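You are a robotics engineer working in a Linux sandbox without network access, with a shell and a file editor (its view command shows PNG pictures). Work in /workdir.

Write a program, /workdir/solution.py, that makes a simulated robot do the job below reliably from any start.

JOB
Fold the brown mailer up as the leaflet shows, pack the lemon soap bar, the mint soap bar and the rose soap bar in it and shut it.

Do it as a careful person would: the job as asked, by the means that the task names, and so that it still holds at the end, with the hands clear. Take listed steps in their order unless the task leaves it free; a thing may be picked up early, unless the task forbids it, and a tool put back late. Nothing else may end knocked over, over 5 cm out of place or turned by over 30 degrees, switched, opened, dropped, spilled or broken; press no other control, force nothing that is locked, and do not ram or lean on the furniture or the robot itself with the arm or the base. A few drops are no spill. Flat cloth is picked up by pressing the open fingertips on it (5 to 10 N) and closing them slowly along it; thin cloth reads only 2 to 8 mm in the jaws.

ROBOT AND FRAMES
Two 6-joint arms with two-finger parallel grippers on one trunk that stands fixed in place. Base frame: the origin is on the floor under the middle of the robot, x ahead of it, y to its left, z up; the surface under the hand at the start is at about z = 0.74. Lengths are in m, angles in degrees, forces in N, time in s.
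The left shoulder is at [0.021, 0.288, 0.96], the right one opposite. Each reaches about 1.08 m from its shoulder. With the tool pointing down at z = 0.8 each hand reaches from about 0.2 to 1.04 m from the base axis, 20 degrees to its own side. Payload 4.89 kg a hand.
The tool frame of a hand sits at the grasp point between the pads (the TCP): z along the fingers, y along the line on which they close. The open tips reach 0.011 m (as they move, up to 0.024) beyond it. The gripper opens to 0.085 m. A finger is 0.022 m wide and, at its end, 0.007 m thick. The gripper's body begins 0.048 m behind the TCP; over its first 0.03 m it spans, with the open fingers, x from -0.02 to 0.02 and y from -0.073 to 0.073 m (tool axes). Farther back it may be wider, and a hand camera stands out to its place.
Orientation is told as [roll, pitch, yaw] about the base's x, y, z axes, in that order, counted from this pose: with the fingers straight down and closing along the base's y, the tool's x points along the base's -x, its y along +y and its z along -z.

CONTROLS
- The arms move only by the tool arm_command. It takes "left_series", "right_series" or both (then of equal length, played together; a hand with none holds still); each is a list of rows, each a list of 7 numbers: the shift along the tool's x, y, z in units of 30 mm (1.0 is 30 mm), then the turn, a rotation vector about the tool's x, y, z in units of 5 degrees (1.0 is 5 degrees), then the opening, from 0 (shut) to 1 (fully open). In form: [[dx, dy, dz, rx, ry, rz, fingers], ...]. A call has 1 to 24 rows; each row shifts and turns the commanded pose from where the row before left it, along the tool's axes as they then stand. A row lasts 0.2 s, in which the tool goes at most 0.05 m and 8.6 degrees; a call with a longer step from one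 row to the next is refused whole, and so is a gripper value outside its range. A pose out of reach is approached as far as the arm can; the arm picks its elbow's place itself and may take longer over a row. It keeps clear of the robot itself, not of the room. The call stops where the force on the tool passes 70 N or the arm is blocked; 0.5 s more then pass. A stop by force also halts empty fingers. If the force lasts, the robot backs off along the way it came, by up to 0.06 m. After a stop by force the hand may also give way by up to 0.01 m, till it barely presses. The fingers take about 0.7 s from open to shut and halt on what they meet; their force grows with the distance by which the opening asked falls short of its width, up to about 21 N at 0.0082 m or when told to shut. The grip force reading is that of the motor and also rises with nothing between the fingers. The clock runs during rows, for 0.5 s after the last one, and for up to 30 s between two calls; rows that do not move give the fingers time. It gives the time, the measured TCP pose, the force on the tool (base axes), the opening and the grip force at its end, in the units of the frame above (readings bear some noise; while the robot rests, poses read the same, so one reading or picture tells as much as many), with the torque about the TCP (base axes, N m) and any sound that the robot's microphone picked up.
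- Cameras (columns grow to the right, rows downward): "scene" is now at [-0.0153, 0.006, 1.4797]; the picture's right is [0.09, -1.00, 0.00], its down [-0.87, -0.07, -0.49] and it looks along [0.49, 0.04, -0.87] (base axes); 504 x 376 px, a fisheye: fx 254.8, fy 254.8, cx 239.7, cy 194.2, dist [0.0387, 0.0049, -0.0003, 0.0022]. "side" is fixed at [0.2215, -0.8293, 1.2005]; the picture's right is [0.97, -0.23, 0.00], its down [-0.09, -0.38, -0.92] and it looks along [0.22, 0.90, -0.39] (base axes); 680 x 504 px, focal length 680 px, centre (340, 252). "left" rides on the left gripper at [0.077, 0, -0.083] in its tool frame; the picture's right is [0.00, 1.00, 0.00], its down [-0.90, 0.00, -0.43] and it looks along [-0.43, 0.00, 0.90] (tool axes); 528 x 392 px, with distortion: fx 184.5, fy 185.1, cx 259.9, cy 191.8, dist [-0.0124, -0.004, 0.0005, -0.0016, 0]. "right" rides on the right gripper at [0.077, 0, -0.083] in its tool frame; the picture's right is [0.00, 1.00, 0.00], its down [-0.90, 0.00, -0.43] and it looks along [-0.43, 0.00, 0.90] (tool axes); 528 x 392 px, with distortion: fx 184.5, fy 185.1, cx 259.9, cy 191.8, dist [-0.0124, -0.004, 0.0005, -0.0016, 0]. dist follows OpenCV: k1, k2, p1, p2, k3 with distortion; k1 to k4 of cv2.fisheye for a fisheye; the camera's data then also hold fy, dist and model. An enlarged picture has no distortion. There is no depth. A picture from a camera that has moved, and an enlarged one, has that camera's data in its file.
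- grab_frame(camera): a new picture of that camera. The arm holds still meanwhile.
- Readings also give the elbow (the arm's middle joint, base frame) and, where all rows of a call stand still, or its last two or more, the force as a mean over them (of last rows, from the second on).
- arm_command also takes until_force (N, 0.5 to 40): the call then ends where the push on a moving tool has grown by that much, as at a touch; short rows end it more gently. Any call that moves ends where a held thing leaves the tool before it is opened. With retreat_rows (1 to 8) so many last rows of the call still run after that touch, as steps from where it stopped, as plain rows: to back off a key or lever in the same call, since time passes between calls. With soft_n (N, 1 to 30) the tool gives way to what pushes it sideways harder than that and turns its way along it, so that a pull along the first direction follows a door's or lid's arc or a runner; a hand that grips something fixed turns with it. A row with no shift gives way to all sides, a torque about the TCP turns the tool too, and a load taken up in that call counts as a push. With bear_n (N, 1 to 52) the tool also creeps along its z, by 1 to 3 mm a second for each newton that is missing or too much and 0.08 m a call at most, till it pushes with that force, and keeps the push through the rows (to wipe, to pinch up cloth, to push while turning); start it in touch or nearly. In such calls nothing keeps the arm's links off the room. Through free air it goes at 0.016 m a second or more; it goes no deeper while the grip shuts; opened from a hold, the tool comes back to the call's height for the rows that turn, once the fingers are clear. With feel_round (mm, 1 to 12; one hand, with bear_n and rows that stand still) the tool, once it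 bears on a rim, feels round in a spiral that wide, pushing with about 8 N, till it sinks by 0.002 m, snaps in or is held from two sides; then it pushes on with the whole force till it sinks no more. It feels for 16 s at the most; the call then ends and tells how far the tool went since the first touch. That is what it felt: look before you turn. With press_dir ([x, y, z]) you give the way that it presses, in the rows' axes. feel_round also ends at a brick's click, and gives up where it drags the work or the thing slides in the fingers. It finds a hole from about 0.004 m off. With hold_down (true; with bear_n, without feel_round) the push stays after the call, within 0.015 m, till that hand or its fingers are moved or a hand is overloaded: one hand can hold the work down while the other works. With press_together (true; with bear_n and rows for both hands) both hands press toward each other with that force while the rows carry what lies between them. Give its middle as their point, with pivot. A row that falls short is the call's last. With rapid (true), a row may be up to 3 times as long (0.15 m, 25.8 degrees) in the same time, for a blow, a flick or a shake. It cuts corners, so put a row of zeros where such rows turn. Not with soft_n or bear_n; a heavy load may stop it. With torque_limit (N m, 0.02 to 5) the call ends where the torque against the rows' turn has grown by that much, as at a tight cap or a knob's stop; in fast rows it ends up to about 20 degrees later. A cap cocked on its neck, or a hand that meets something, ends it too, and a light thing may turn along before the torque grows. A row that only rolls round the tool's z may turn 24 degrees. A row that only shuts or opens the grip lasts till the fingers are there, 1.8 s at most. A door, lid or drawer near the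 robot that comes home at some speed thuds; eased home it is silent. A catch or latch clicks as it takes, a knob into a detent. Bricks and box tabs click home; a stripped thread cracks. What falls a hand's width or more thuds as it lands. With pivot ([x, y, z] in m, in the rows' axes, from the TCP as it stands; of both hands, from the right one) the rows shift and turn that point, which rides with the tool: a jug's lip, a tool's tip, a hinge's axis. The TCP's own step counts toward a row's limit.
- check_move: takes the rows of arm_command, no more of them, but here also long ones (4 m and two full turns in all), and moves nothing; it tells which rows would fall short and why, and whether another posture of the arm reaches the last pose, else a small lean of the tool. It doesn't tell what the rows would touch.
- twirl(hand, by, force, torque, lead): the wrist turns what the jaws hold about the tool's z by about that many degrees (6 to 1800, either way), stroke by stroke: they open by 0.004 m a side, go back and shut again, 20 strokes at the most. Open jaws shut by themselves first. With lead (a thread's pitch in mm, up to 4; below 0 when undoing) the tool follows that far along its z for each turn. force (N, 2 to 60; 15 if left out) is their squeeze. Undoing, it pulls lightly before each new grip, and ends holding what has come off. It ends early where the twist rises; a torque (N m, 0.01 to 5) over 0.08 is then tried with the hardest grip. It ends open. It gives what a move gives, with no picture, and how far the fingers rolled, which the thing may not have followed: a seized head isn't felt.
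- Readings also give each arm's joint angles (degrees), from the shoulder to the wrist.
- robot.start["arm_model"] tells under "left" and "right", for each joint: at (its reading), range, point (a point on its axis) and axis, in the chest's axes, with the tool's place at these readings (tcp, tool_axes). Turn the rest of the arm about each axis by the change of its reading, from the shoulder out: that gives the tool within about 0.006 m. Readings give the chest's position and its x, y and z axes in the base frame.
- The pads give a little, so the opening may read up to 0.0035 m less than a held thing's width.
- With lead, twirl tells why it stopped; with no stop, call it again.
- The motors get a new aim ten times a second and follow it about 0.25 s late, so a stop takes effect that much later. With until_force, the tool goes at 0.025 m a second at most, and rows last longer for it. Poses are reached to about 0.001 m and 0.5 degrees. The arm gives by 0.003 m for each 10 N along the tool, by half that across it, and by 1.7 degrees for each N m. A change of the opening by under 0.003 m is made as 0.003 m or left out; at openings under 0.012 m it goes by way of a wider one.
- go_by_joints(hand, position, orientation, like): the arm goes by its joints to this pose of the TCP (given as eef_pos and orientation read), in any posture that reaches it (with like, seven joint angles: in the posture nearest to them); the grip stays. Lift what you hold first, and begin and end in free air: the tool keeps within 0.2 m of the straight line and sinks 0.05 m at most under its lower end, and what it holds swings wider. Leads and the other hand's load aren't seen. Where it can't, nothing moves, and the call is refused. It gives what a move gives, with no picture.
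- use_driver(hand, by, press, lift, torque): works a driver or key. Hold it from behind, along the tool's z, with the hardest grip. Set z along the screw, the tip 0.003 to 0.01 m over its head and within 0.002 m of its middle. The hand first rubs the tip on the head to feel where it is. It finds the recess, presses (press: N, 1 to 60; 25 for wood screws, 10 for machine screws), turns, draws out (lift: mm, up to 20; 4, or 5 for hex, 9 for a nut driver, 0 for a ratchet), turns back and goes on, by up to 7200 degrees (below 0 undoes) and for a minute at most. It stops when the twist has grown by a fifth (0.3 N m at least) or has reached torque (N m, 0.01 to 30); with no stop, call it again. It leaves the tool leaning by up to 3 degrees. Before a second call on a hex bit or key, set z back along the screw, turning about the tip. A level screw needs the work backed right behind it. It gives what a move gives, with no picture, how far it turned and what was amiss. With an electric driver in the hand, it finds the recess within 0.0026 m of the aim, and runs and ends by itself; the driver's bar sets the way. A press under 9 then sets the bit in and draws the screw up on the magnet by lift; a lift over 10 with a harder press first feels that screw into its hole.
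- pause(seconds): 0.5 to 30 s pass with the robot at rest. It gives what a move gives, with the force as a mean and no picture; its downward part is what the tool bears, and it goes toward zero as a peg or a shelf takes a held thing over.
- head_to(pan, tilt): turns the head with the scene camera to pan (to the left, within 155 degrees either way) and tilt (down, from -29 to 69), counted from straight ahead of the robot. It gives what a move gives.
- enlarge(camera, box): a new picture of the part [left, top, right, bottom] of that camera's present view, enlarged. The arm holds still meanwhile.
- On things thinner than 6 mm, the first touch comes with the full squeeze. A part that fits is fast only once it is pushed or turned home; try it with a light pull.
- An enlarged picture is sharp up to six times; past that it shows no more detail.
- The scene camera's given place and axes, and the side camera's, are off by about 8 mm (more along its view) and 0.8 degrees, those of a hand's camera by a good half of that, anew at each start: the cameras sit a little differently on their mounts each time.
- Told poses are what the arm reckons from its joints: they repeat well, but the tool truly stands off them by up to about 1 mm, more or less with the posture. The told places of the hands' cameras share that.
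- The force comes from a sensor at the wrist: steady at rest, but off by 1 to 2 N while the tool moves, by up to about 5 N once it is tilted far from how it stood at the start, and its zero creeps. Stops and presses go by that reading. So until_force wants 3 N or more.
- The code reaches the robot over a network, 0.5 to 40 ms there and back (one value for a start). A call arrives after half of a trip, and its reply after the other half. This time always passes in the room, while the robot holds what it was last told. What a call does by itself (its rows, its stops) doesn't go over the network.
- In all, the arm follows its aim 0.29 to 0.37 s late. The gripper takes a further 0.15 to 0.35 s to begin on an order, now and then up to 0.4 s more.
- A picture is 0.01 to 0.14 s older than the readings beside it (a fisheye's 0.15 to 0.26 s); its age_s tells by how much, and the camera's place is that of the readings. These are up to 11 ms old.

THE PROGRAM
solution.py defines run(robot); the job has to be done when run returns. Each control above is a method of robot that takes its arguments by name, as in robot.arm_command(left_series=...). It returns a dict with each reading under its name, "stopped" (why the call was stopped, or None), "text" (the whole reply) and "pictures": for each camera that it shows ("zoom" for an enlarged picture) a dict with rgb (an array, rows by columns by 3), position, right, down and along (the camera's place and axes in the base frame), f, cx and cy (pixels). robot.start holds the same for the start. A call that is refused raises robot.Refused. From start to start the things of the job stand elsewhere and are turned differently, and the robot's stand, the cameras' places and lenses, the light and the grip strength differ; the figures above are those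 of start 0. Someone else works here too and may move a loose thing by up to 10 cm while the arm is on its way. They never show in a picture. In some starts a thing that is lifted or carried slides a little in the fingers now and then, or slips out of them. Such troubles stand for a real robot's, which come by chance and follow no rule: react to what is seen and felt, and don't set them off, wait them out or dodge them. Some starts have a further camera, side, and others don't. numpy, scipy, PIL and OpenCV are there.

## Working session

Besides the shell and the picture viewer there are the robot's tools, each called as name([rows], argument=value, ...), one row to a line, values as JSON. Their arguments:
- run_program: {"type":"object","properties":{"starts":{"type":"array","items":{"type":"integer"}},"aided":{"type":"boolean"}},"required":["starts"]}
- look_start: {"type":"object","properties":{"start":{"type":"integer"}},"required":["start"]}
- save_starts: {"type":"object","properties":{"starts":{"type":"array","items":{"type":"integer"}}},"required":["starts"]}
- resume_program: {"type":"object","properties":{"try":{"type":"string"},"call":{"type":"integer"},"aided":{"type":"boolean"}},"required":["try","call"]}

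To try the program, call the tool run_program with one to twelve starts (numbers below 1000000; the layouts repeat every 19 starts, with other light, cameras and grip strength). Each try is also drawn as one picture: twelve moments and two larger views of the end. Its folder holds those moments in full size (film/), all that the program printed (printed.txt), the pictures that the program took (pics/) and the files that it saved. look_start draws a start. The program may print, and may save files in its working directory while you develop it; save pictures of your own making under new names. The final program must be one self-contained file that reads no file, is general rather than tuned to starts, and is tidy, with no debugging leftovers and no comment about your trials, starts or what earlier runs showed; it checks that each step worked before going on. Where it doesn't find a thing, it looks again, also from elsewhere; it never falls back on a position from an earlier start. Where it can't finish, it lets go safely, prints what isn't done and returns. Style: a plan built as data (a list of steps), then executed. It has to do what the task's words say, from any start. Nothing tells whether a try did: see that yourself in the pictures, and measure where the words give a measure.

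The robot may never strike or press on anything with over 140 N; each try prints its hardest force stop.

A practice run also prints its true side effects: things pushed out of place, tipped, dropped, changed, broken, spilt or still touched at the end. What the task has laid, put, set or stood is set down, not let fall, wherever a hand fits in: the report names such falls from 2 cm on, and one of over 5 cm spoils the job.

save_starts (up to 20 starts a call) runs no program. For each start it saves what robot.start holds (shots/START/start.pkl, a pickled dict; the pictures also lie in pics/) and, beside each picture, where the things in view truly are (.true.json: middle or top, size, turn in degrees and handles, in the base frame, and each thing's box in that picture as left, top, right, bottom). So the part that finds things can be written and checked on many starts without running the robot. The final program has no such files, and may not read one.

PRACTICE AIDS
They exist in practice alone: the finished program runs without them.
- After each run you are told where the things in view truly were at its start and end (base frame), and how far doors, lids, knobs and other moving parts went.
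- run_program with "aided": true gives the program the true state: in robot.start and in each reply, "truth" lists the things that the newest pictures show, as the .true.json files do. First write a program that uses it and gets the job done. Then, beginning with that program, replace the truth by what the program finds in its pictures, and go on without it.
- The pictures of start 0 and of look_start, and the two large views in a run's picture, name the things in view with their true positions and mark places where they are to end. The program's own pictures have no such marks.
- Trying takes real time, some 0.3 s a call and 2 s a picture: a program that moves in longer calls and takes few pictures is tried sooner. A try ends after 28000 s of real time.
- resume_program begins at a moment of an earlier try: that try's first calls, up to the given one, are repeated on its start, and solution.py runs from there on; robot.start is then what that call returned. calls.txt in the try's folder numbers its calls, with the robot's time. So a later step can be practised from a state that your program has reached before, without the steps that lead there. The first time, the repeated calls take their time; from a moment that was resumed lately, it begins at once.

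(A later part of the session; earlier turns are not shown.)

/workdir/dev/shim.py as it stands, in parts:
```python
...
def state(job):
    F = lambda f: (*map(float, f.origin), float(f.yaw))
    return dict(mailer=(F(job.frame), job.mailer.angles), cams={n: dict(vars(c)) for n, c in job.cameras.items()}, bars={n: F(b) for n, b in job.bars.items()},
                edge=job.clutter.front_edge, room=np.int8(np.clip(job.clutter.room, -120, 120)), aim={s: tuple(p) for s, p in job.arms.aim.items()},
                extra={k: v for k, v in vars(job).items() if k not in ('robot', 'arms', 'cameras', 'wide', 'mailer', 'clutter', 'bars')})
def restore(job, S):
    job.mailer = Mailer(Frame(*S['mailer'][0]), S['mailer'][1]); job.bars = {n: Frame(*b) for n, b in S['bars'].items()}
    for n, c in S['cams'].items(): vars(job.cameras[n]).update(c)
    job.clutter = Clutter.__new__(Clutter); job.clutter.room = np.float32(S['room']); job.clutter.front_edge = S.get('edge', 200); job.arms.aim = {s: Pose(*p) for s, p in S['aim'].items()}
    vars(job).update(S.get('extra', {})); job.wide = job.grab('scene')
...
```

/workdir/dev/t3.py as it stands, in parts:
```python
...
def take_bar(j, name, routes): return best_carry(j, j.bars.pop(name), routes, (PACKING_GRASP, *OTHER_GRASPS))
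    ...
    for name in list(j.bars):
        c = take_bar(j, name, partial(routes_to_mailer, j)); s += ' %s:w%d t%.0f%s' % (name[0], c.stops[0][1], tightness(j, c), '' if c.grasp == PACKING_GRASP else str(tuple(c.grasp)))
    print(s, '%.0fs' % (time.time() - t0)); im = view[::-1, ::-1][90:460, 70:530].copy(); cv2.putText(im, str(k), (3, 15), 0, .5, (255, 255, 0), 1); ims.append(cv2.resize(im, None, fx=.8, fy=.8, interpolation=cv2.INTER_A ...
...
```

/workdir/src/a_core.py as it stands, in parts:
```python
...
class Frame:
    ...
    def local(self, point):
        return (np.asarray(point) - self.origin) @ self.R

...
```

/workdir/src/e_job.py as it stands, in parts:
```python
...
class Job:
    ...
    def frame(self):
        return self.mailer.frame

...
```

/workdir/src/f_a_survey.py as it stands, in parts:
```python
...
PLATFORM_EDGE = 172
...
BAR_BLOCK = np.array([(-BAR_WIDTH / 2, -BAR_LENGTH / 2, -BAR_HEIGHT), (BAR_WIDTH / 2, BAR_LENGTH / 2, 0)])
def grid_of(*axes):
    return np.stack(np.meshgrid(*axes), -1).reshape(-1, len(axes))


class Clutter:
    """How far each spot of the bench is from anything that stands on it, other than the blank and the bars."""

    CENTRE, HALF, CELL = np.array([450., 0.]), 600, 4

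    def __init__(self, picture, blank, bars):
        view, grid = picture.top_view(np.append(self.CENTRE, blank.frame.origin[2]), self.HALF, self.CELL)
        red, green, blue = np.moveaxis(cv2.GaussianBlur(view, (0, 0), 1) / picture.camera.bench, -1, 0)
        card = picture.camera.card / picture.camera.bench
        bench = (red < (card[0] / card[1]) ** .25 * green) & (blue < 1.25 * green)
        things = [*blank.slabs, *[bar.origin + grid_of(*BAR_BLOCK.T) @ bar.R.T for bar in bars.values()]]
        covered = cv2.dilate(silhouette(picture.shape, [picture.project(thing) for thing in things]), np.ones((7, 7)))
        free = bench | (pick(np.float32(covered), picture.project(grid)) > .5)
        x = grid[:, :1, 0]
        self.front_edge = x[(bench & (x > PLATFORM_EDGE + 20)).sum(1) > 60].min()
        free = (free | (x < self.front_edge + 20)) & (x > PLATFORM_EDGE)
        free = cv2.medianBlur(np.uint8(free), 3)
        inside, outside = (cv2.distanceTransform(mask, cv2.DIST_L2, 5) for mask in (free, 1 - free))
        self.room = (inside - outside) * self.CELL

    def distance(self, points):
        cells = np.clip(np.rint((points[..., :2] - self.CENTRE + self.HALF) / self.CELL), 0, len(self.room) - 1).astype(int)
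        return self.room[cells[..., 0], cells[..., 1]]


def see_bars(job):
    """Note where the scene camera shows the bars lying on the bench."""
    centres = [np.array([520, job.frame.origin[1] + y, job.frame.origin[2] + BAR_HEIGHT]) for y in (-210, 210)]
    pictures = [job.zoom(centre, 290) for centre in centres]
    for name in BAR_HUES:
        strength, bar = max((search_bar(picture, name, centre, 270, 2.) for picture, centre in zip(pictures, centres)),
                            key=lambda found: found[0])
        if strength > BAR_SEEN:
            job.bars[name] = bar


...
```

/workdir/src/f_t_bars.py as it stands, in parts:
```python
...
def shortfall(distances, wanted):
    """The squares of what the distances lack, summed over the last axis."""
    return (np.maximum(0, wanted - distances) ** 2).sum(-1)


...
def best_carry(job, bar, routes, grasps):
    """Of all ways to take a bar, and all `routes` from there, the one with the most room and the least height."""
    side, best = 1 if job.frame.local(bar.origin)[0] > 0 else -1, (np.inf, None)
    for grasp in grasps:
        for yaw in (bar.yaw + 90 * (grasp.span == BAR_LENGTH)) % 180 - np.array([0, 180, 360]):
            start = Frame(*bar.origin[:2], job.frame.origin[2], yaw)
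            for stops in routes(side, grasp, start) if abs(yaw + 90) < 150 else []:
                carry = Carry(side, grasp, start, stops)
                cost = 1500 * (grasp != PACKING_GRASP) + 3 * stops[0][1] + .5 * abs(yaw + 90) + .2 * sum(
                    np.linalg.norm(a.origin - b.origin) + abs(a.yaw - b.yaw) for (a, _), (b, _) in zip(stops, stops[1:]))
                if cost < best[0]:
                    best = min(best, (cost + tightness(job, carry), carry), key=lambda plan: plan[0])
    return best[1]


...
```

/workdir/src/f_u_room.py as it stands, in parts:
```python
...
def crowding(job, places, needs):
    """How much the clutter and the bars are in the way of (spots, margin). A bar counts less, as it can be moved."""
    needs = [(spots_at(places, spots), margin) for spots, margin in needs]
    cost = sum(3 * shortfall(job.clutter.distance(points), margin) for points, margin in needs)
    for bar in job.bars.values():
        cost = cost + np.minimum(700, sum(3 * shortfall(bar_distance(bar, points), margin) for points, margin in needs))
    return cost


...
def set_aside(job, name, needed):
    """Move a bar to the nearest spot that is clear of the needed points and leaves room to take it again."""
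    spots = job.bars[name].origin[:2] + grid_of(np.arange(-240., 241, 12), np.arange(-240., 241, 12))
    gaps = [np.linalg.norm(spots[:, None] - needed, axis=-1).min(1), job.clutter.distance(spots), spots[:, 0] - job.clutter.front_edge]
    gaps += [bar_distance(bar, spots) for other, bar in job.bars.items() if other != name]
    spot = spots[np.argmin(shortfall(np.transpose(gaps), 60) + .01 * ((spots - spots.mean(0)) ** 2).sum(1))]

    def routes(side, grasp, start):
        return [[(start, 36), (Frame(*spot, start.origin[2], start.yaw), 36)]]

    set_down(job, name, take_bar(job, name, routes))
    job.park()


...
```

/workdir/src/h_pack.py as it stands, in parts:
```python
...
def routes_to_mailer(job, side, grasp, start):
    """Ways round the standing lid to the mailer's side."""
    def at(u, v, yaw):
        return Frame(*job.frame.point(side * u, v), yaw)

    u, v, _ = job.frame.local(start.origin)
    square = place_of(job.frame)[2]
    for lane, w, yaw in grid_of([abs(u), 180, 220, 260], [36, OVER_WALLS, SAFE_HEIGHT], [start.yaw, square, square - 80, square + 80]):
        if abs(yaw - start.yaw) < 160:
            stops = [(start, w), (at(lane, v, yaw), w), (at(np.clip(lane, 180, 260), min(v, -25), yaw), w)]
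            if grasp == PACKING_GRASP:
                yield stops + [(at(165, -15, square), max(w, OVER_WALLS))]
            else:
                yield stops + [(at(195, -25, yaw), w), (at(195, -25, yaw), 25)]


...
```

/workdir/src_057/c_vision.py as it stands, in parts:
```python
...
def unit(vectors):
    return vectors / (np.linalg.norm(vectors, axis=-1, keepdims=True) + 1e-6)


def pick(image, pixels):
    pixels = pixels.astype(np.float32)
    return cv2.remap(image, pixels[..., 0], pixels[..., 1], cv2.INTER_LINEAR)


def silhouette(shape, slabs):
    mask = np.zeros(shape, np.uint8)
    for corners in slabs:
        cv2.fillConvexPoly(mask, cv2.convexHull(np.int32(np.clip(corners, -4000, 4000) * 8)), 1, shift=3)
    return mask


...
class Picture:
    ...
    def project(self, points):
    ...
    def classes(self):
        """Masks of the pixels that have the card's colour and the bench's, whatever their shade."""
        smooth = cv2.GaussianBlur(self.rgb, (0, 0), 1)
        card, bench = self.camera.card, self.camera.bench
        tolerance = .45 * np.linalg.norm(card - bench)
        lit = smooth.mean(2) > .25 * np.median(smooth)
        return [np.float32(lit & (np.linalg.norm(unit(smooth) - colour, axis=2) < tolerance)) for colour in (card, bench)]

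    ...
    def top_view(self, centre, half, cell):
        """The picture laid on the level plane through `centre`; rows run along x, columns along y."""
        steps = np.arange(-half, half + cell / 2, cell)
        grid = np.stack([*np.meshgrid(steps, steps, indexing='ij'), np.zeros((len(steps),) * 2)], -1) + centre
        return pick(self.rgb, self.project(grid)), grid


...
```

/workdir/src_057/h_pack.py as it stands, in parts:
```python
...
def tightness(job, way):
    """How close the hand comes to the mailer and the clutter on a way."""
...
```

View /workdir/pics/r.png

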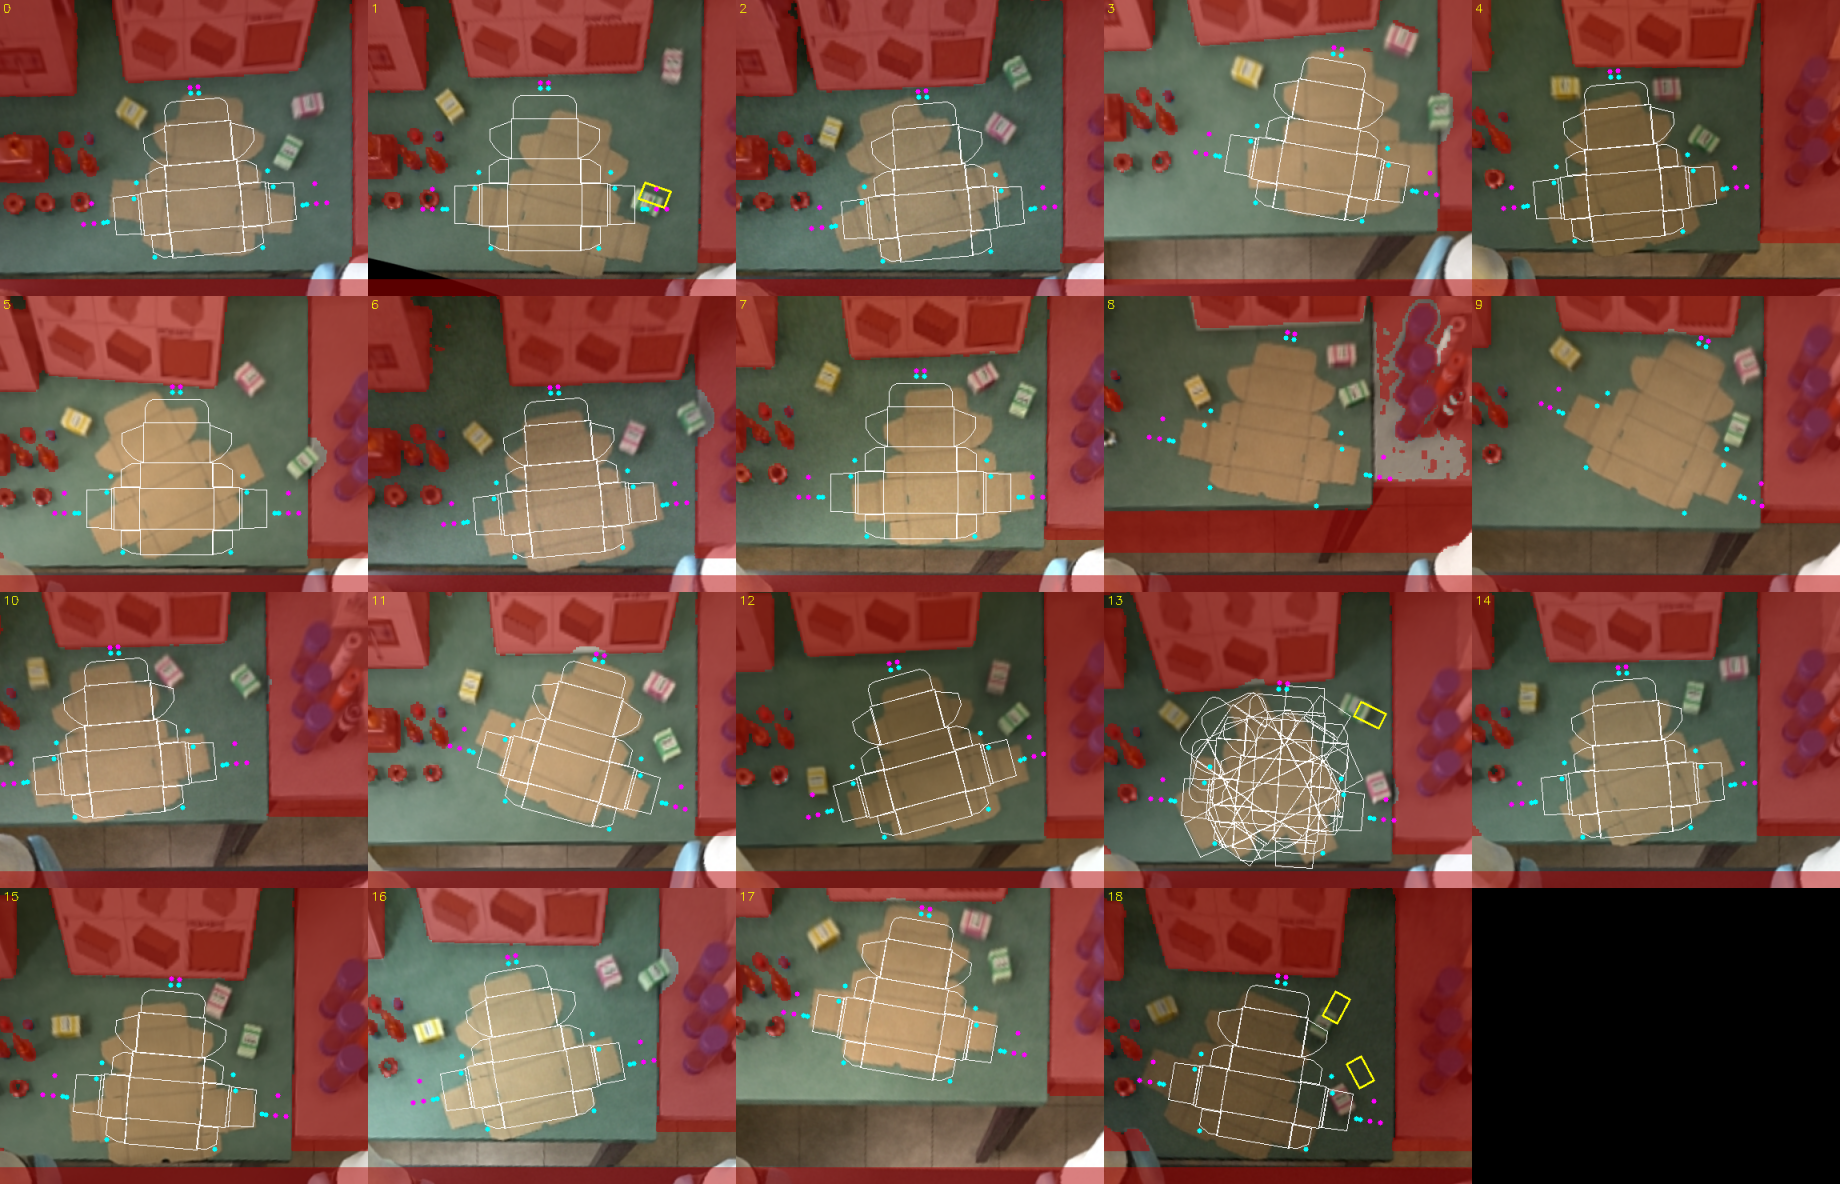

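```bash
cd /workdir && python3 - <<'E'
def sub(f, a, b):
    s = open(f).read(); assert a in s, (f, a); open(f, 'w').write(s.replace(a, b, 1))
sub('src/f_a_survey.py', """        self.front_edge = x[(bench & (x > PLATFORM_EDGE + 20)).sum(1) > 60].min()
""", """        top = (pick(picture.classes[1], picture.project(grid)) > .5) & (x > PLATFORM_EDGE + 15)
        self.front_edge = x[top.sum(1) > 90].min()
""")
sub('dev/t3.py', """        c = take_bar(j, name, partial(routes_to_mailer, j)); s +=""", """        b = j.bars[name]; c = take_bar(j, name, partial(routes_to_mailer, j))
        if c.grasp != PACKING_GRASP:
            p = best_carry(j, b, partial(routes_to_mailer, j), [PACKING_GRASP]); room = j.clutter.room; t = tightness(j, p); j.clutter.room = room + 999; t2 = tightness(j, p); j.clutter.room = room
            G = []; sf = shortfall; shortfall = lambda d, w: (G.append(d), sf(d, w))[1]; tightness(j, p); shortfall = sf; i = np.unravel_index(G[0].argmin(), G[0].shape)
            s += '\\n      pack at %s yaw %.0f w%d: t%.0f own %.0f gap %.0f pose %d ball %d\\n    ' % (j.frame.local(b.origin)[:2], p.start.yaw - j.frame.yaw, p.stops[0][1], t, t2, G[0].min(), *i)
        s +=""")
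E
python3 dev/t3.py $(seq 0 18) | sed 's/\[.*|/|/'
```

```text
 0 e190 | l:w36 t252
      pack at [214. 110.] yaw -33 w260: t1570 own 1570 gap -0 pose 11 ball 8
     m:w36 t0(42.0, 35) r:w86 t3 1s
 1 e190 | l:w86 t1237 r:w36 t16 m:w36 t323 0s
 2 e190 |
      pack at [-234.  215.] yaw -25 w260: t2676 own 0 gap 84 pose 27 ball 0
     l:w36 t106(68.0, 0) m:w36 t74 r:w36 t16 1s
 3 e270 | l:w36 t0
      pack at [266. 166.] yaw 13 w260: t4057 own 0 gap 86 pose 27 ball 3
     m:w86 t234(68.0, 35) r:w86 t1243 2s
 4 e246 | l:w86 t7 m:w36 t0 r:w86 t382 0s
 5 e194 | l:w36 t105
      pack at [294. 118.] yaw -48 w260: t3551 own 0 gap 45 pose 6 ball 8
     m:w36 t634(42.0, -35) r:w36 t131 2s
 6 e194 | l:w36 t22
      pack at [335. 196.] yaw 23 w260: t9030 own 0 gap 74 pose 11 ball 4
     m:w36 t317(68.0, 35)
      pack at [182. 158.] yaw -28 w260: t7546 own 7546 gap -20 pose 7 ball 8
     r:w36 t0(68.0, 0) 2s
 7 e242 | l:w36 t0 m:w36 t0 r:w36 t0 0s
 8 e334 |
      pack at [-198.  114.] yaw 38 w260: t7550 own 7550 gap -20 pose 11 ball 8
     l:w36 t0(42.0, 35) m:w86 t118 r:w86 t255 1s
 9 e286 | l:w36 t0 m:w86 t602
      pack at [123. 280.] yaw 46 w260: t2552 own 0 gap 87 pose 27 ball 0
     r:w86 t424(68.0, 0) 1s
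10 e290 | l:w86 t282 m:w86 t457 r:w36 t0 0s
11 e238 | l:w36 t142 m:w36 t138 r:w36 t61 0s
12 e238 | l:w36 t0
      pack at [252.  79.] yaw 116 w86: t1603 own 0 gap 20 pose 27 ball 2
     m:w36 t82(68.0, 0) r:w36 t0 1s
13 e190 | l:w36 t32 m:w36 t327
      pack at [249.  69.] yaw 25 w260: t4141 own 0 gap 56 pose 11 ball 5
     r:w86 t788(68.0, 0) 1s
14 e242 | l:w86 t930 m:w36 t0 r:w36 t490 0s
15 e190 | l:w86 t32 m:w36 t884 r:w36 t2 0s
16 e238 | l:w86 t39
      pack at [338. 190.] yaw -66 w86: t1970 own 0 gap 22 pose 26 ball 5
     m:w36 t107(42.0, -35) r:w36 t0 1s
17 e330 | l:w36 t0 m:w36 t0 r:w36 t0 0s
18 e194 | l:w36 t7 m:w36 t9 r:w36 t23 0s
```

```bash
cd /workdir && python3 - <<'E'
def sub(f, a, b):
    s = open(f).read(); assert a in s, (f, a); open(f, 'w').write(s.replace(a, b, 1))
s = open('src/f_a_survey.py').read()
a, b = s.index('class Clutter:'), s.index('def see_bars')
s = s[:a] + '''class Clutter:
    """How far each spot of the bench is from anything that stands on it, other than the blank and the bars."""

    CENTRE, HALF, CELL = np.array([450., 0.]), 600, 4

    def __init__(self, picture, blank, bars):
        view, grid = picture.top_view(np.append(self.CENTRE, blank.frame.origin[2]), self.HALF, self.CELL)
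        view, pixels, x, y = cv2.GaussianBlur(view, (0, 0), 1), picture.project(grid), grid[..., 0], grid[..., 1]
        top = (pick(picture.classes[1], pixels) > .5) & (x > PLATFORM_EDGE + 15)
        self.front_edge, self.right_edge = x[top.sum(1) > 90].min(), y[:, top.sum(0) > 50].min()

        red, green, blue = np.moveaxis(view / picture.camera.bench, -1, 0)
        card = picture.camera.card / picture.camera.bench
        bench = (red < (card[0] / card[1]) ** .25 * green) & (blue < 1.25 * green)
        beyond = self.right_edge - y
        grey = np.median(view[(abs(beyond - 35) < 15) & (abs(x - self.front_edge - 250) < 180)], axis=0)
        next_bench = (abs(beyond) < 16) | (beyond > 0) & (abs(view / grey - 1).max(-1) < .25) & (abs(unit(view) - unit(grey)).max(-1) < .04)
        things = [*blank.slabs, *[bar.origin + grid_of(*BAR_BLOCK.T) @ bar.R.T for bar in bars.values()]]
        covered = cv2.dilate(silhouette(picture.shape, [picture.project(thing) for thing in things]), np.ones((7, 7)))
        free = bench | next_bench | (pick(np.float32(covered), pixels) > .5) | (x < self.front_edge + 20)
        free = cv2.medianBlur(np.uint8(free & (x > PLATFORM_EDGE)), 3)
        inside, outside = (cv2.distanceTransform(mask, cv2.DIST_L2, 5) for mask in (free, 1 - free))
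        self.room = (inside - outside) * self.CELL

    def distance(self, points):
        cells = np.clip(np.rint((points[..., :2] - self.CENTRE + self.HALF) / self.CELL), 0, len(self.room) - 1).astype(int)
        return self.room[cells[..., 0], cells[..., 1]]

    def footing(self, points):
        """The same, for what has to stay on this side of the seam between the benches."""
        return np.minimum(self.distance(points), points[..., 1] - self.right_edge)


''' + s[b:]
open('src/f_a_survey.py', 'w').write(s)
sub('src/f_u_room.py', "3 * shortfall(job.clutter.distance(points), margin)", "3 * shortfall(job.clutter.footing(points), margin)")
sub('src/f_u_room.py', "job.clutter.distance(spots), spots[:, 0]", "job.clutter.footing(spots), spots[:, 0]")
sub('src/f_t_bars.py', "abs(yaw + 90) < 150", "abs(yaw + 90) < 160")
sub('src/h_pack.py', "if abs(yaw - start.yaw) < 160:", "if max(abs(yaw - start.yaw), abs(yaw - square)) < 140:")
sub('dev/shim.py', "edge=job.clutter.front_edge,", "edge=job.clutter.front_edge, redge=job.clutter.right_edge,")
sub('dev/shim.py', "S.get('edge', 200);", "S.get('edge', 200); job.clutter.right_edge = S.get('redge', -600);")
E
python3 dev/t7.py runs/057_start{1,4,6,10,13,18}; cp pics/r.png pics/r2.png; python3 dev/t3.py $(seq 0 18) | sed 's/\[.*|/|/' | tr '\n' ';' | sed 's/  */ /g'
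```

```text
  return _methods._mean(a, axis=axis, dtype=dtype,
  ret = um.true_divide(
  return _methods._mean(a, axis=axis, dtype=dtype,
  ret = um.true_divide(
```

View /workdir/pics/r2.png

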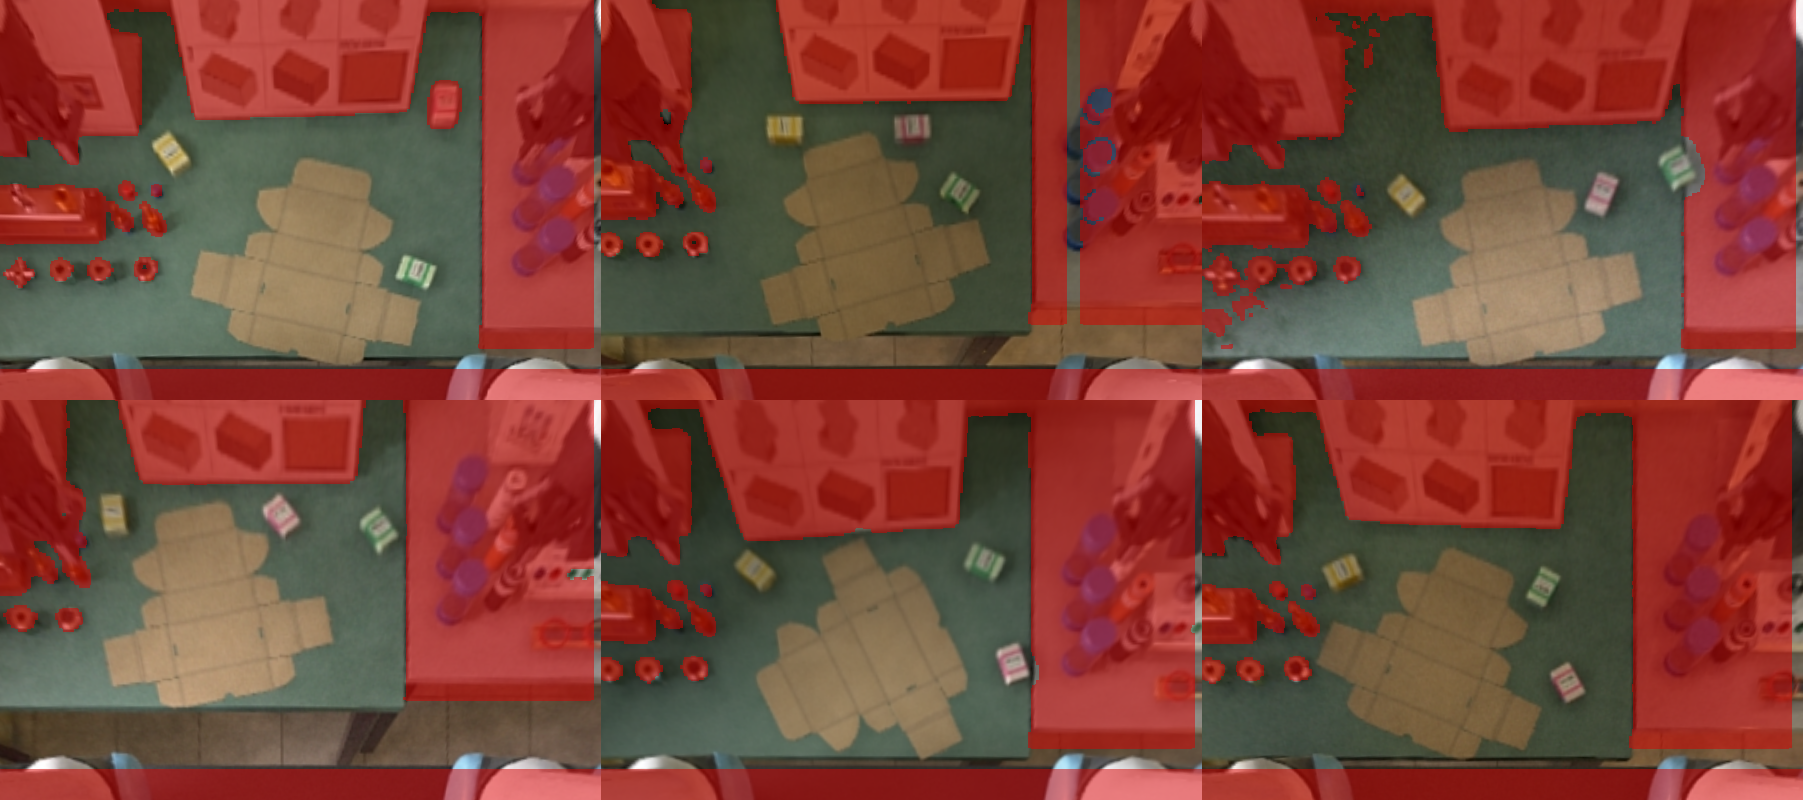

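```bash
cd /workdir; wc -l src/*; cat src/f_a_survey.py
```

```text
   71 src/a_core.py
   94 src/b_model.py
  226 src/c_vision.py
   88 src/d_arms.py
  132 src/e_job.py
   95 src/f_a_survey.py
  135 src/f_t_bars.py
  132 src/f_u_room.py
  202 src/g_fold.py
   55 src/h_pack.py
   87 src/i_shut.py
   62 src/j_plan.py
 1379 total


# ---------------------------------------------------------------- finding the things

CALIBRATION_VIEWS = [(90, -50, 150, 0, -60), (-60, -20, 150, 0, 0), (40, 40, 150, 0, 60)]
PLATFORM_EDGE = 172
BLANK_MIDDLE = np.array([0., 50.])
BAR_BLOCK = np.array([(-BAR_WIDTH / 2, -BAR_LENGTH / 2, -BAR_HEIGHT), (BAR_WIDTH / 2, BAR_LENGTH / 2, 0)])


def grid_of(*axes):
    return np.stack(np.meshgrid(*axes), -1).reshape(-1, len(axes))


class Clutter:
    """How far each spot of the bench is from anything that stands on it, other than the blank and the bars."""

    CENTRE, HALF, CELL = np.array([450., 0.]), 600, 4

    def __init__(self, picture, blank, bars):
        view, grid = picture.top_view(np.append(self.CENTRE, blank.frame.origin[2]), self.HALF, self.CELL)
        view, pixels, x, y = cv2.GaussianBlur(view, (0, 0), 1), picture.project(grid), grid[..., 0], grid[..., 1]
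        top = (pick(picture.classes[1], pixels) > .5) & (x > PLATFORM_EDGE + 15)
        self.front_edge, self.right_edge = x[top.sum(1) > 90].min(), y[:, top.sum(0) > 50].min()

        red, green, blue = np.moveaxis(view / picture.camera.bench, -1, 0)
        card = picture.camera.card / picture.camera.bench
        bench = (red < (card[0] / card[1]) ** .25 * green) & (blue < 1.25 * green)
        beyond = self.right_edge - y
        grey = np.median(view[(abs(beyond - 35) < 15) & (abs(x - self.front_edge - 250) < 180)], axis=0)
        next_bench = (abs(beyond) < 16) | (beyond > 0) & (abs(view / grey - 1).max(-1) < .25) & (abs(unit(view) - unit(grey)).max(-1) < .04)
        things = [*blank.slabs, *[bar.origin + grid_of(*BAR_BLOCK.T) @ bar.R.T for bar in bars.values()]]
        covered = cv2.dilate(silhouette(picture.shape, [picture.project(thing) for thing in things]), np.ones((7, 7)))
        free = bench | next_bench | (pick(np.float32(covered), pixels) > .5) | (x < self.front_edge + 20)
        free = cv2.medianBlur(np.uint8(free & (x > PLATFORM_EDGE)), 3)
        inside, outside = (cv2.distanceTransform(mask, cv2.DIST_L2, 5) for mask in (free, 1 - free))
        self.room = (inside - outside) * self.CELL

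    def distance(self, points):
        cells = np.clip(np.rint((points[..., :2] - self.CENTRE + self.HALF) / self.CELL), 0, len(self.room) - 1).astype(int)
        return self.room[cells[..., 0], cells[..., 1]]

    def footing(self, points):
        """The same, for what has to stay on this side of the seam between the benches."""
        return np.minimum(self.distance(points), points[..., 1] - self.right_edge)


def see_bars(job):
    """Note where the scene camera shows the bars lying on the bench."""
    centres = [np.array([520, job.frame.origin[1] + y, job.frame.origin[2] + BAR_HEIGHT]) for y in (-210, 210)]
    pictures = [job.zoom(centre, 290) for centre in centres]
    for name in BAR_HUES:
        strength, bar = max((search_bar(picture, name, centre, 270, 2.) for picture, centre in zip(pictures, centres)),
                            key=lambda found: found[0])
        if strength > BAR_SEEN:
            job.bars[name] = bar


def survey(job):
    """Find the blank, feel the bench's height, calibrate the cameras on the blank, and map what else is there."""
    job.park()
    height = job.frame.origin[2] if job.mailer else 740.
    for pan in (0, 20, -20):
        job.robot.head_to(pan=pan, tilt=60)
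        job.wide = job.grab('scene')
        job.mailer = search_mailer(job.wide, Mailer(Frame(*(420 * cos_sin(pan)), height, -90)), 300, 180)
        if job.mailer:
            break
    else:
        raise Trouble('the blank is not in sight')

    above = Frame(*job.frame.point(*BLANK_MIDDLE), -90)
    job.arms.move({1: [above.pose(0, 0, 150), above.pose(0, 0, 35)]})
    if not job.arms.move({1: [above.pose(0, 0, -30)]}, step=2, guard=5):
        raise Trouble('no surface is felt under the hand')
    above.origin[2] = job.arms.measured(1).tip[2] - CARD
    job.mailer = job.mailer.moved(Frame(*job.frame.origin[:2], above.origin[2], job.frame.yaw))
    job.arms.move({1: [above.pose(0, 0, 150)]})

    pictures = []
    for side in HAND:
        for key in CALIBRATION_VIEWS:
            job.arms.move({side: [above.pose(*key, side=side)]})
            pictures.append(job.grab(HAND[side]))
        job.park()
    job.wide = job.grab('scene')
    pictures.append(job.zoom(above.origin, 260))
    for picture in pictures[1::3] + pictures[-1:]:
        picture.learn_colours(job.mailer)
    job.mailer, _ = fit(pictures[-1:], job.mailer)
    job.mailer, share = fit(pictures, job.mailer, cameras=list(job.cameras.values()), reaches=(24, 20, 16, 10, 6, 4, 4))
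    if share < .75:
        raise Trouble('the pictures do not agree on where the blank lies')
    see_bars(job)
    job.clutter = Clutter(job.wide, job.mailer, job.bars)
```

```bash
cd /workdir; cat src/a_core.py src/b_model.py; cat dev/t7.py; cat dev/t3.py
```

```text
"""Fold a card mailer from its flat blank, pack three soap bars in it and shut it.

Lengths are in mm, angles in degrees and forces in N. `side` is +1 for the right and -1 for the left.
"""
import re
from collections import namedtuple
from functools import cached_property, partial

import cv2
import numpy as np
from scipy.spatial.transform import Rotation

HAND = {1: 'right', -1: 'left'}
DOWN = np.diag([-1., 1., -1.])

Pose = namedtuple('Pose', 'tip R width')


class Trouble(Exception):
    """A step did not go as it should."""


def rot(axes, degrees):
    return Rotation.from_euler(axes, degrees, degrees=True).as_matrix()


def cos_sin(degrees):
    return np.array([np.cos(np.radians(degrees)), np.sin(np.radians(degrees))])


def tip_length(width):
    """How far the fingertips reach beyond the TCP at this opening."""
    return np.sqrt(57.15 ** 2 - (width / 2 - 5.4) ** 2) - 32.9


def tcp_of(pose):
    return pose.tip - pose.R[:, 2] * tip_length(pose.width)


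def backed(pose, distance):
    return pose._replace(tip=pose.tip - distance * pose.R[:, 2])


def at_height(pose, z):
    return pose._replace(tip=np.append(pose.tip[:2], z))


class Frame:
    """Axes on the bench. For the mailer: u to its right, v toward its lid, w up."""

    def __init__(self, x, y, z, yaw):
        self.origin = np.array([x, y, z], float)
        self.yaw = yaw
        self.R = rot('z', yaw)

    def point(self, u, v, w=0.):
        return self.origin + self.R @ np.array([u, v, w], float)

    def local(self, point):
        return (np.asarray(point) - self.origin) @ self.R

    def pose(self, u, v, w, width=0., spin=0., lean_u=0., lean_v=0., side=1):
        """The pose for a key: fingertips at (u, v, w), closing along u at spin 0, wrist leaning toward +u and +v.

        Keys are written for the right hand; side -1 mirrors them.
        """
        R = self.R @ rot('y', side * lean_u) @ rot('x', -lean_v) @ rot('z', 90 + side * spin) @ DOWN
        return Pose(self.point(side * u, v, w), R, width)

    def path(self, keys, side=1):
        return [self.pose(*key, side=side) for key in keys]


# ---------------------------------------------------------------- the mailer's shape

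CARD = 2.7
FRONT, BACK, LID, FLAP = 'front wall', 'back wall', 'lid', 'tuck flap'

Panel = namedtuple('Panel', 'parent hinge away outline')


def part(side, name):
    return f'{HAND[side]} {name}'


def mirrored(half):
    return half + [(-u, v) for u, v in reversed(half)]


def blank_panels():
    """The panels of the flat blank, parents first. `away` points from the hinge into the panel."""
    panels = {
        'base': Panel(None, (0, 0), (0, 1), mirrored([(93, -51.7), (93, 51.7)])),
        FRONT: Panel('base', (0, -51.7), (0, -1), mirrored([(91.5, -51.7), (91.5, -114.8)])),
        BACK: Panel('base', (0, 51.7), (0, 1), mirrored([(91.5, 51.7), (91.5, 114.5)])),
        LID: Panel(BACK, (0, 114.5), (0, 1), mirrored([(83.5, 114.5), (83.5, 214.2)])),
        FLAP: Panel(LID, (0, 214.2), (0, 1), mirrored([(78.5, 214.2), (78.5, 253), (71.5, 266.5), (59, 272.5)])),
    }
    ear = [(90, 55), (138.7, 55), (138.7, 97), (112.5, 112), (90, 112.5)]
    wing = [(82.3, 116.1), (92.7, 118.5), (108.7, 127.3), (124.7, 142.6), (137.1, 160.5), (137.1, 189.3), (82.3, 209.5)]
    for side in HAND:
        for name, parent, outline in (
                ('front ear', FRONT, [(u, -v) for u, v in ear]),
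                ('back ear', BACK, ear),
                ('lid wing', LID, wing),
                ('outer wall', 'base', [(93, -53.5), (156.3, -53.5), (156.3, 53.5), (93, 53.5)]),
                ('wall top', part(side, 'outer wall'), [(156.3, -50), (163.1, -50), (163.1, 50), (156.3, 50)]),
                ('inner wall', part(side, 'wall top'), [(163.1, -49), (225.6, -46.5), (225.6, 46.5), (163.1, 49)])):
            outline = [(side * u, v) for u, v in outline]
            panels[part(side, name)] = Panel(parent, (outline[0][0], 0), (side, 0), outline)
    return panels


def rim_samples(outline, spacing=5.):
    """Points along an outline at mid-thickness, and the outline's direction at each."""
    corners = np.c_[outline, np.full(len(outline), CARD / 2)]
    points, directions = [], []
    for a, b in zip(corners, np.roll(corners, -1, axis=0)):
        length = np.linalg.norm(b - a)
        count = max(1, round(length / spacing))
        points += [a + (b - a) * (i + .5) / count for i in range(count)]
        directions += [(b - a) / length] * count
    return corners, np.array(points), np.array(directions)


PANELS = blank_panels()
RIMS = {name: rim_samples(panel.outline) for name, panel in PANELS.items()}


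class Mailer:
    """The mailer at one place with its creases at given angles (degrees; 0 is flat)."""

    def __init__(self, frame, angles=()):
        self.frame = frame
        self.angles = {**dict.fromkeys(PANELS, 0.), **dict(angles)}

    def folded(self, angles):
        return Mailer(self.frame, {**self.angles, **angles})

    def moved(self, frame):
        return Mailer(frame, self.angles)

    @cached_property
    def placings(self):
        placings = {None: (self.frame.R, self.frame.origin)}
        for name, panel in PANELS.items():
            R, shift = placings[panel.parent]
            hinge = np.array([*panel.hinge, CARD / 2])
            bend = cv2.Rodrigues(np.radians(self.angles[name]) * np.array([panel.away[1], -panel.away[0], 0.]))[0]
            placings[name] = R @ bend, shift + R @ (hinge - bend @ hinge)
        del placings[None]
        return placings

    @cached_property
    def slabs(self):
        """For each panel, the corners of both its faces."""
        return [np.vstack([RIMS[name][0] @ R.T + shift + R[:, 2] * face for face in (-CARD / 2, CARD / 2)])
                for name, (R, shift) in self.placings.items()]

    @cached_property
    def rim(self):
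        """Points on all panels' edges, the edge's direction there and the panel's normal."""
        rows = [(RIMS[name][1] @ R.T + shift, RIMS[name][2] @ R.T, np.tile(R[:, 2], (len(RIMS[name][1]), 1)))
                for name, (R, shift) in self.placings.items()]
        return [np.vstack(column) for column in zip(*rows)]
import pickle, glob, sys, time
for f in sorted(glob.glob('/workdir/src/[a-f]_*.py')): exec(open(f).read())
from PIL import Image
def load(f):
    p = pickle.load(open(f, 'rb')); cam = Camera(p['camera']); vars(cam).update(p['cams'][p['camera']]); return Picture(cam, p), p
ims = []
for d in sys.argv[1:]:
    S = pickle.load(open(d + '/s01.pkl', 'rb')); pic, p = load(d + '/v029.pkl'); vars(pic.camera).update(S['cams']['scene'])
    M = Mailer(Frame(*S['mailer'][0])); bars = {n: Frame(*b) for n, b in S['bars'].items()}
    C = Clutter(pic, M, bars)
    view, grid = pic.top_view(np.array([450, 0, 740.]), 600, 2); view = np.uint8(view); free = C.distance(grid) > 0
    view[~free] = view[~free] // 2 + np.uint8([110, 0, 0])
    ims.append(view[::-1, ::-1][70:470].copy())
Image.fromarray(np.vstack([np.hstack(ims[i:i + 3]) for i in range(0, len(ims), 3)])).save('pics/r.png')
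import pickle, glob, sys, time
for f in sorted(glob.glob('/workdir/src/[a-h]_*.py')): exec(open(f).read())
from lay import things
from PIL import Image
np.set_printoptions(precision=0, suppress=True, linewidth=200)
class J:
    frame = property(lambda s: s.mailer.frame)
    park = look = lambda s: None
ims = []; see_bars = lambda j: None
def drag(j, places):
    global s
    def merit(way):
        reach = np.linalg.norm(way - list(ARM_BASES.values()), axis=-1).min(); span = way[:, 1] - way[:, 0]
        return min(reach, 440) + 3 * min(np.linalg.norm(span[0]), 270) + 2 * min(span[:, 1].min(), 110)
    way = max((spots_at(places, [r, l]) for r in DRAG_SPOTS for l in DRAG_SPOTS), key=merit)
    e = places[-1]; s += ' -> %s (c%.0f r%.0f dy%.0f) %.0f' % (e, 3 * shortfall(j.clutter.distance(spots_at(places[1:], BLANK_SPOTS)), 4).max(), np.linalg.norm(way - list(ARM_BASES.values()), axis=-1).min(), (way[:, 1] - way[:, 0])[:, 1].min(), awkwardness(j, e)); j.mailer = j.mailer.moved(Frame(*e[:2], 740, e[2]))
    for sl in j.mailer.slabs: cv2.polylines(view, [np.int32((sl[:len(sl) // 2, 1::-1] - [0, 450] + 600) / 2)], True, (255, 255, 255), 1)
def take_bar(j, name, routes): return best_carry(j, j.bars.pop(name), routes, (PACKING_GRASP, *OTHER_GRASPS))
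def set_down(j, name, c):
    global s
    f = c.stops[-1][0]; s += ' [%s %s %s t%.0f]' % (name[:4], f.origin[:2] - c.start.origin[:2], tuple(c.grasp), tightness(j, c))
    j.bars[name] = b = Frame(*f.point(0, 0, BAR_HEIGHT), f.yaw + 90 * (c.grasp.span == BAR_LENGTH))
    cv2.polylines(view, [cv2.convexHull(np.int32(((b.origin + grid_of(*BAR_BLOCK.T) @ b.R.T)[:, 1::-1] - [0, 450] + 600) / 2))], True, (255, 255, 0), 2)
for k in map(int, sys.argv[1:]):
    S = pickle.load(open('shots/%d/start.pkl' % k, 'rb')); pic = Picture(Camera('scene'), S['pictures']['scene']); j = J()
    M = search_mailer(pic, Mailer(Frame(420, 0, 740, -90)), 300, 180); pic.learn_colours(M)
    T = things(k); m = [t for t in T if t['name'] == 'brown mailer'][0]
    j.mailer, q = fit([pic], M, reaches=(6, 4, 4)); off = j.frame.origin[:2] - np.array(m['centre'][:2]) * 1000
    pic.position[:2] -= off; j.mailer = j.mailer.moved(Frame(*(j.frame.origin[:2] - off), 740, j.frame.yaw))
    j.bars = {t['name']: Frame(*(np.array(t['centre'][:2]) * 1000), 757, t['yaw']) for t in T if 'soap bar' in t['name'] and 'goal' not in t['name']}
    j.clutter = Clutter(pic, j.mailer, j.bars)
    view, grid = pic.top_view(np.array([450, 0, 740.]), 600, 2); view = np.uint8(view); free = j.clutter.distance(grid) > 0
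    view[~free] = view[~free] // 2 + np.uint8([90, 0, 0]); t0 = time.time(); s = '%2d e%.0f %s %.0f' % (k, j.clutter.front_edge, place_of(j.frame), awkwardness(j, place_of(j.frame)))
    try: make_room(j)
    except Trouble: s += ' FAIL'
    for sp, c in ((FINGER_SPOTS, (0, 255, 255)), (BODY_SPOTS, (255, 0, 255))):
        for p in spots_at(place_of(j.frame), sp): cv2.circle(view, tuple(np.int32((p[::-1] - [0, 450] + 600) / 2)), 3, c, -1)
    A = {FRONT: 90, BACK: 90}
    for side in HAND: A.update({part(side, n): 90 for n in ('outer wall', 'wall top', 'inner wall', 'front ear', 'back ear')})
    j.mailer = j.mailer.folded(A); s += ' %.0fs |' % (time.time() - t0); t0 = time.time()
    for name in list(j.bars):
        b = j.bars[name]; c = take_bar(j, name, partial(routes_to_mailer, j))
        if c.grasp != PACKING_GRASP:
            p = best_carry(j, b, partial(routes_to_mailer, j), [PACKING_GRASP]); room = j.clutter.room; t = tightness(j, p); j.clutter.room = room + 999; t2 = tightness(j, p); j.clutter.room = room
            G = []; sf = shortfall; shortfall = lambda d, w: (G.append(d), sf(d, w))[1]; tightness(j, p); shortfall = sf; i = np.unravel_index(G[0].argmin(), G[0].shape)
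            s += '\n      pack at %s yaw %.0f w%d: t%.0f own %.0f gap %.0f pose %d ball %d\n    ' % (j.frame.local(b.origin)[:2], p.start.yaw - j.frame.yaw, p.stops[0][1], t, t2, G[0].min(), *i)
        s += ' %s:w%d t%.0f%s' % (name[0], c.stops[0][1], tightness(j, c), '' if c.grasp == PACKING_GRASP else str(tuple(c.grasp)))
    print(s, '%.0fs' % (time.time() - t0)); im = view[::-1, ::-1][90:460, 70:530].copy(); cv2.putText(im, str(k), (3, 15), 0, .5, (255, 255, 0), 1); ims.append(cv2.resize(im, None, fx=.8, fy=.8, interpolation=cv2.INTER_AREA))
while len(ims) % 5: ims.append(ims[0] * 0)
Image.fromarray(np.vstack([np.hstack(ims[i:i + 5]) for i in range(0, len(ims), 5)])).save('pics/r.png')
```

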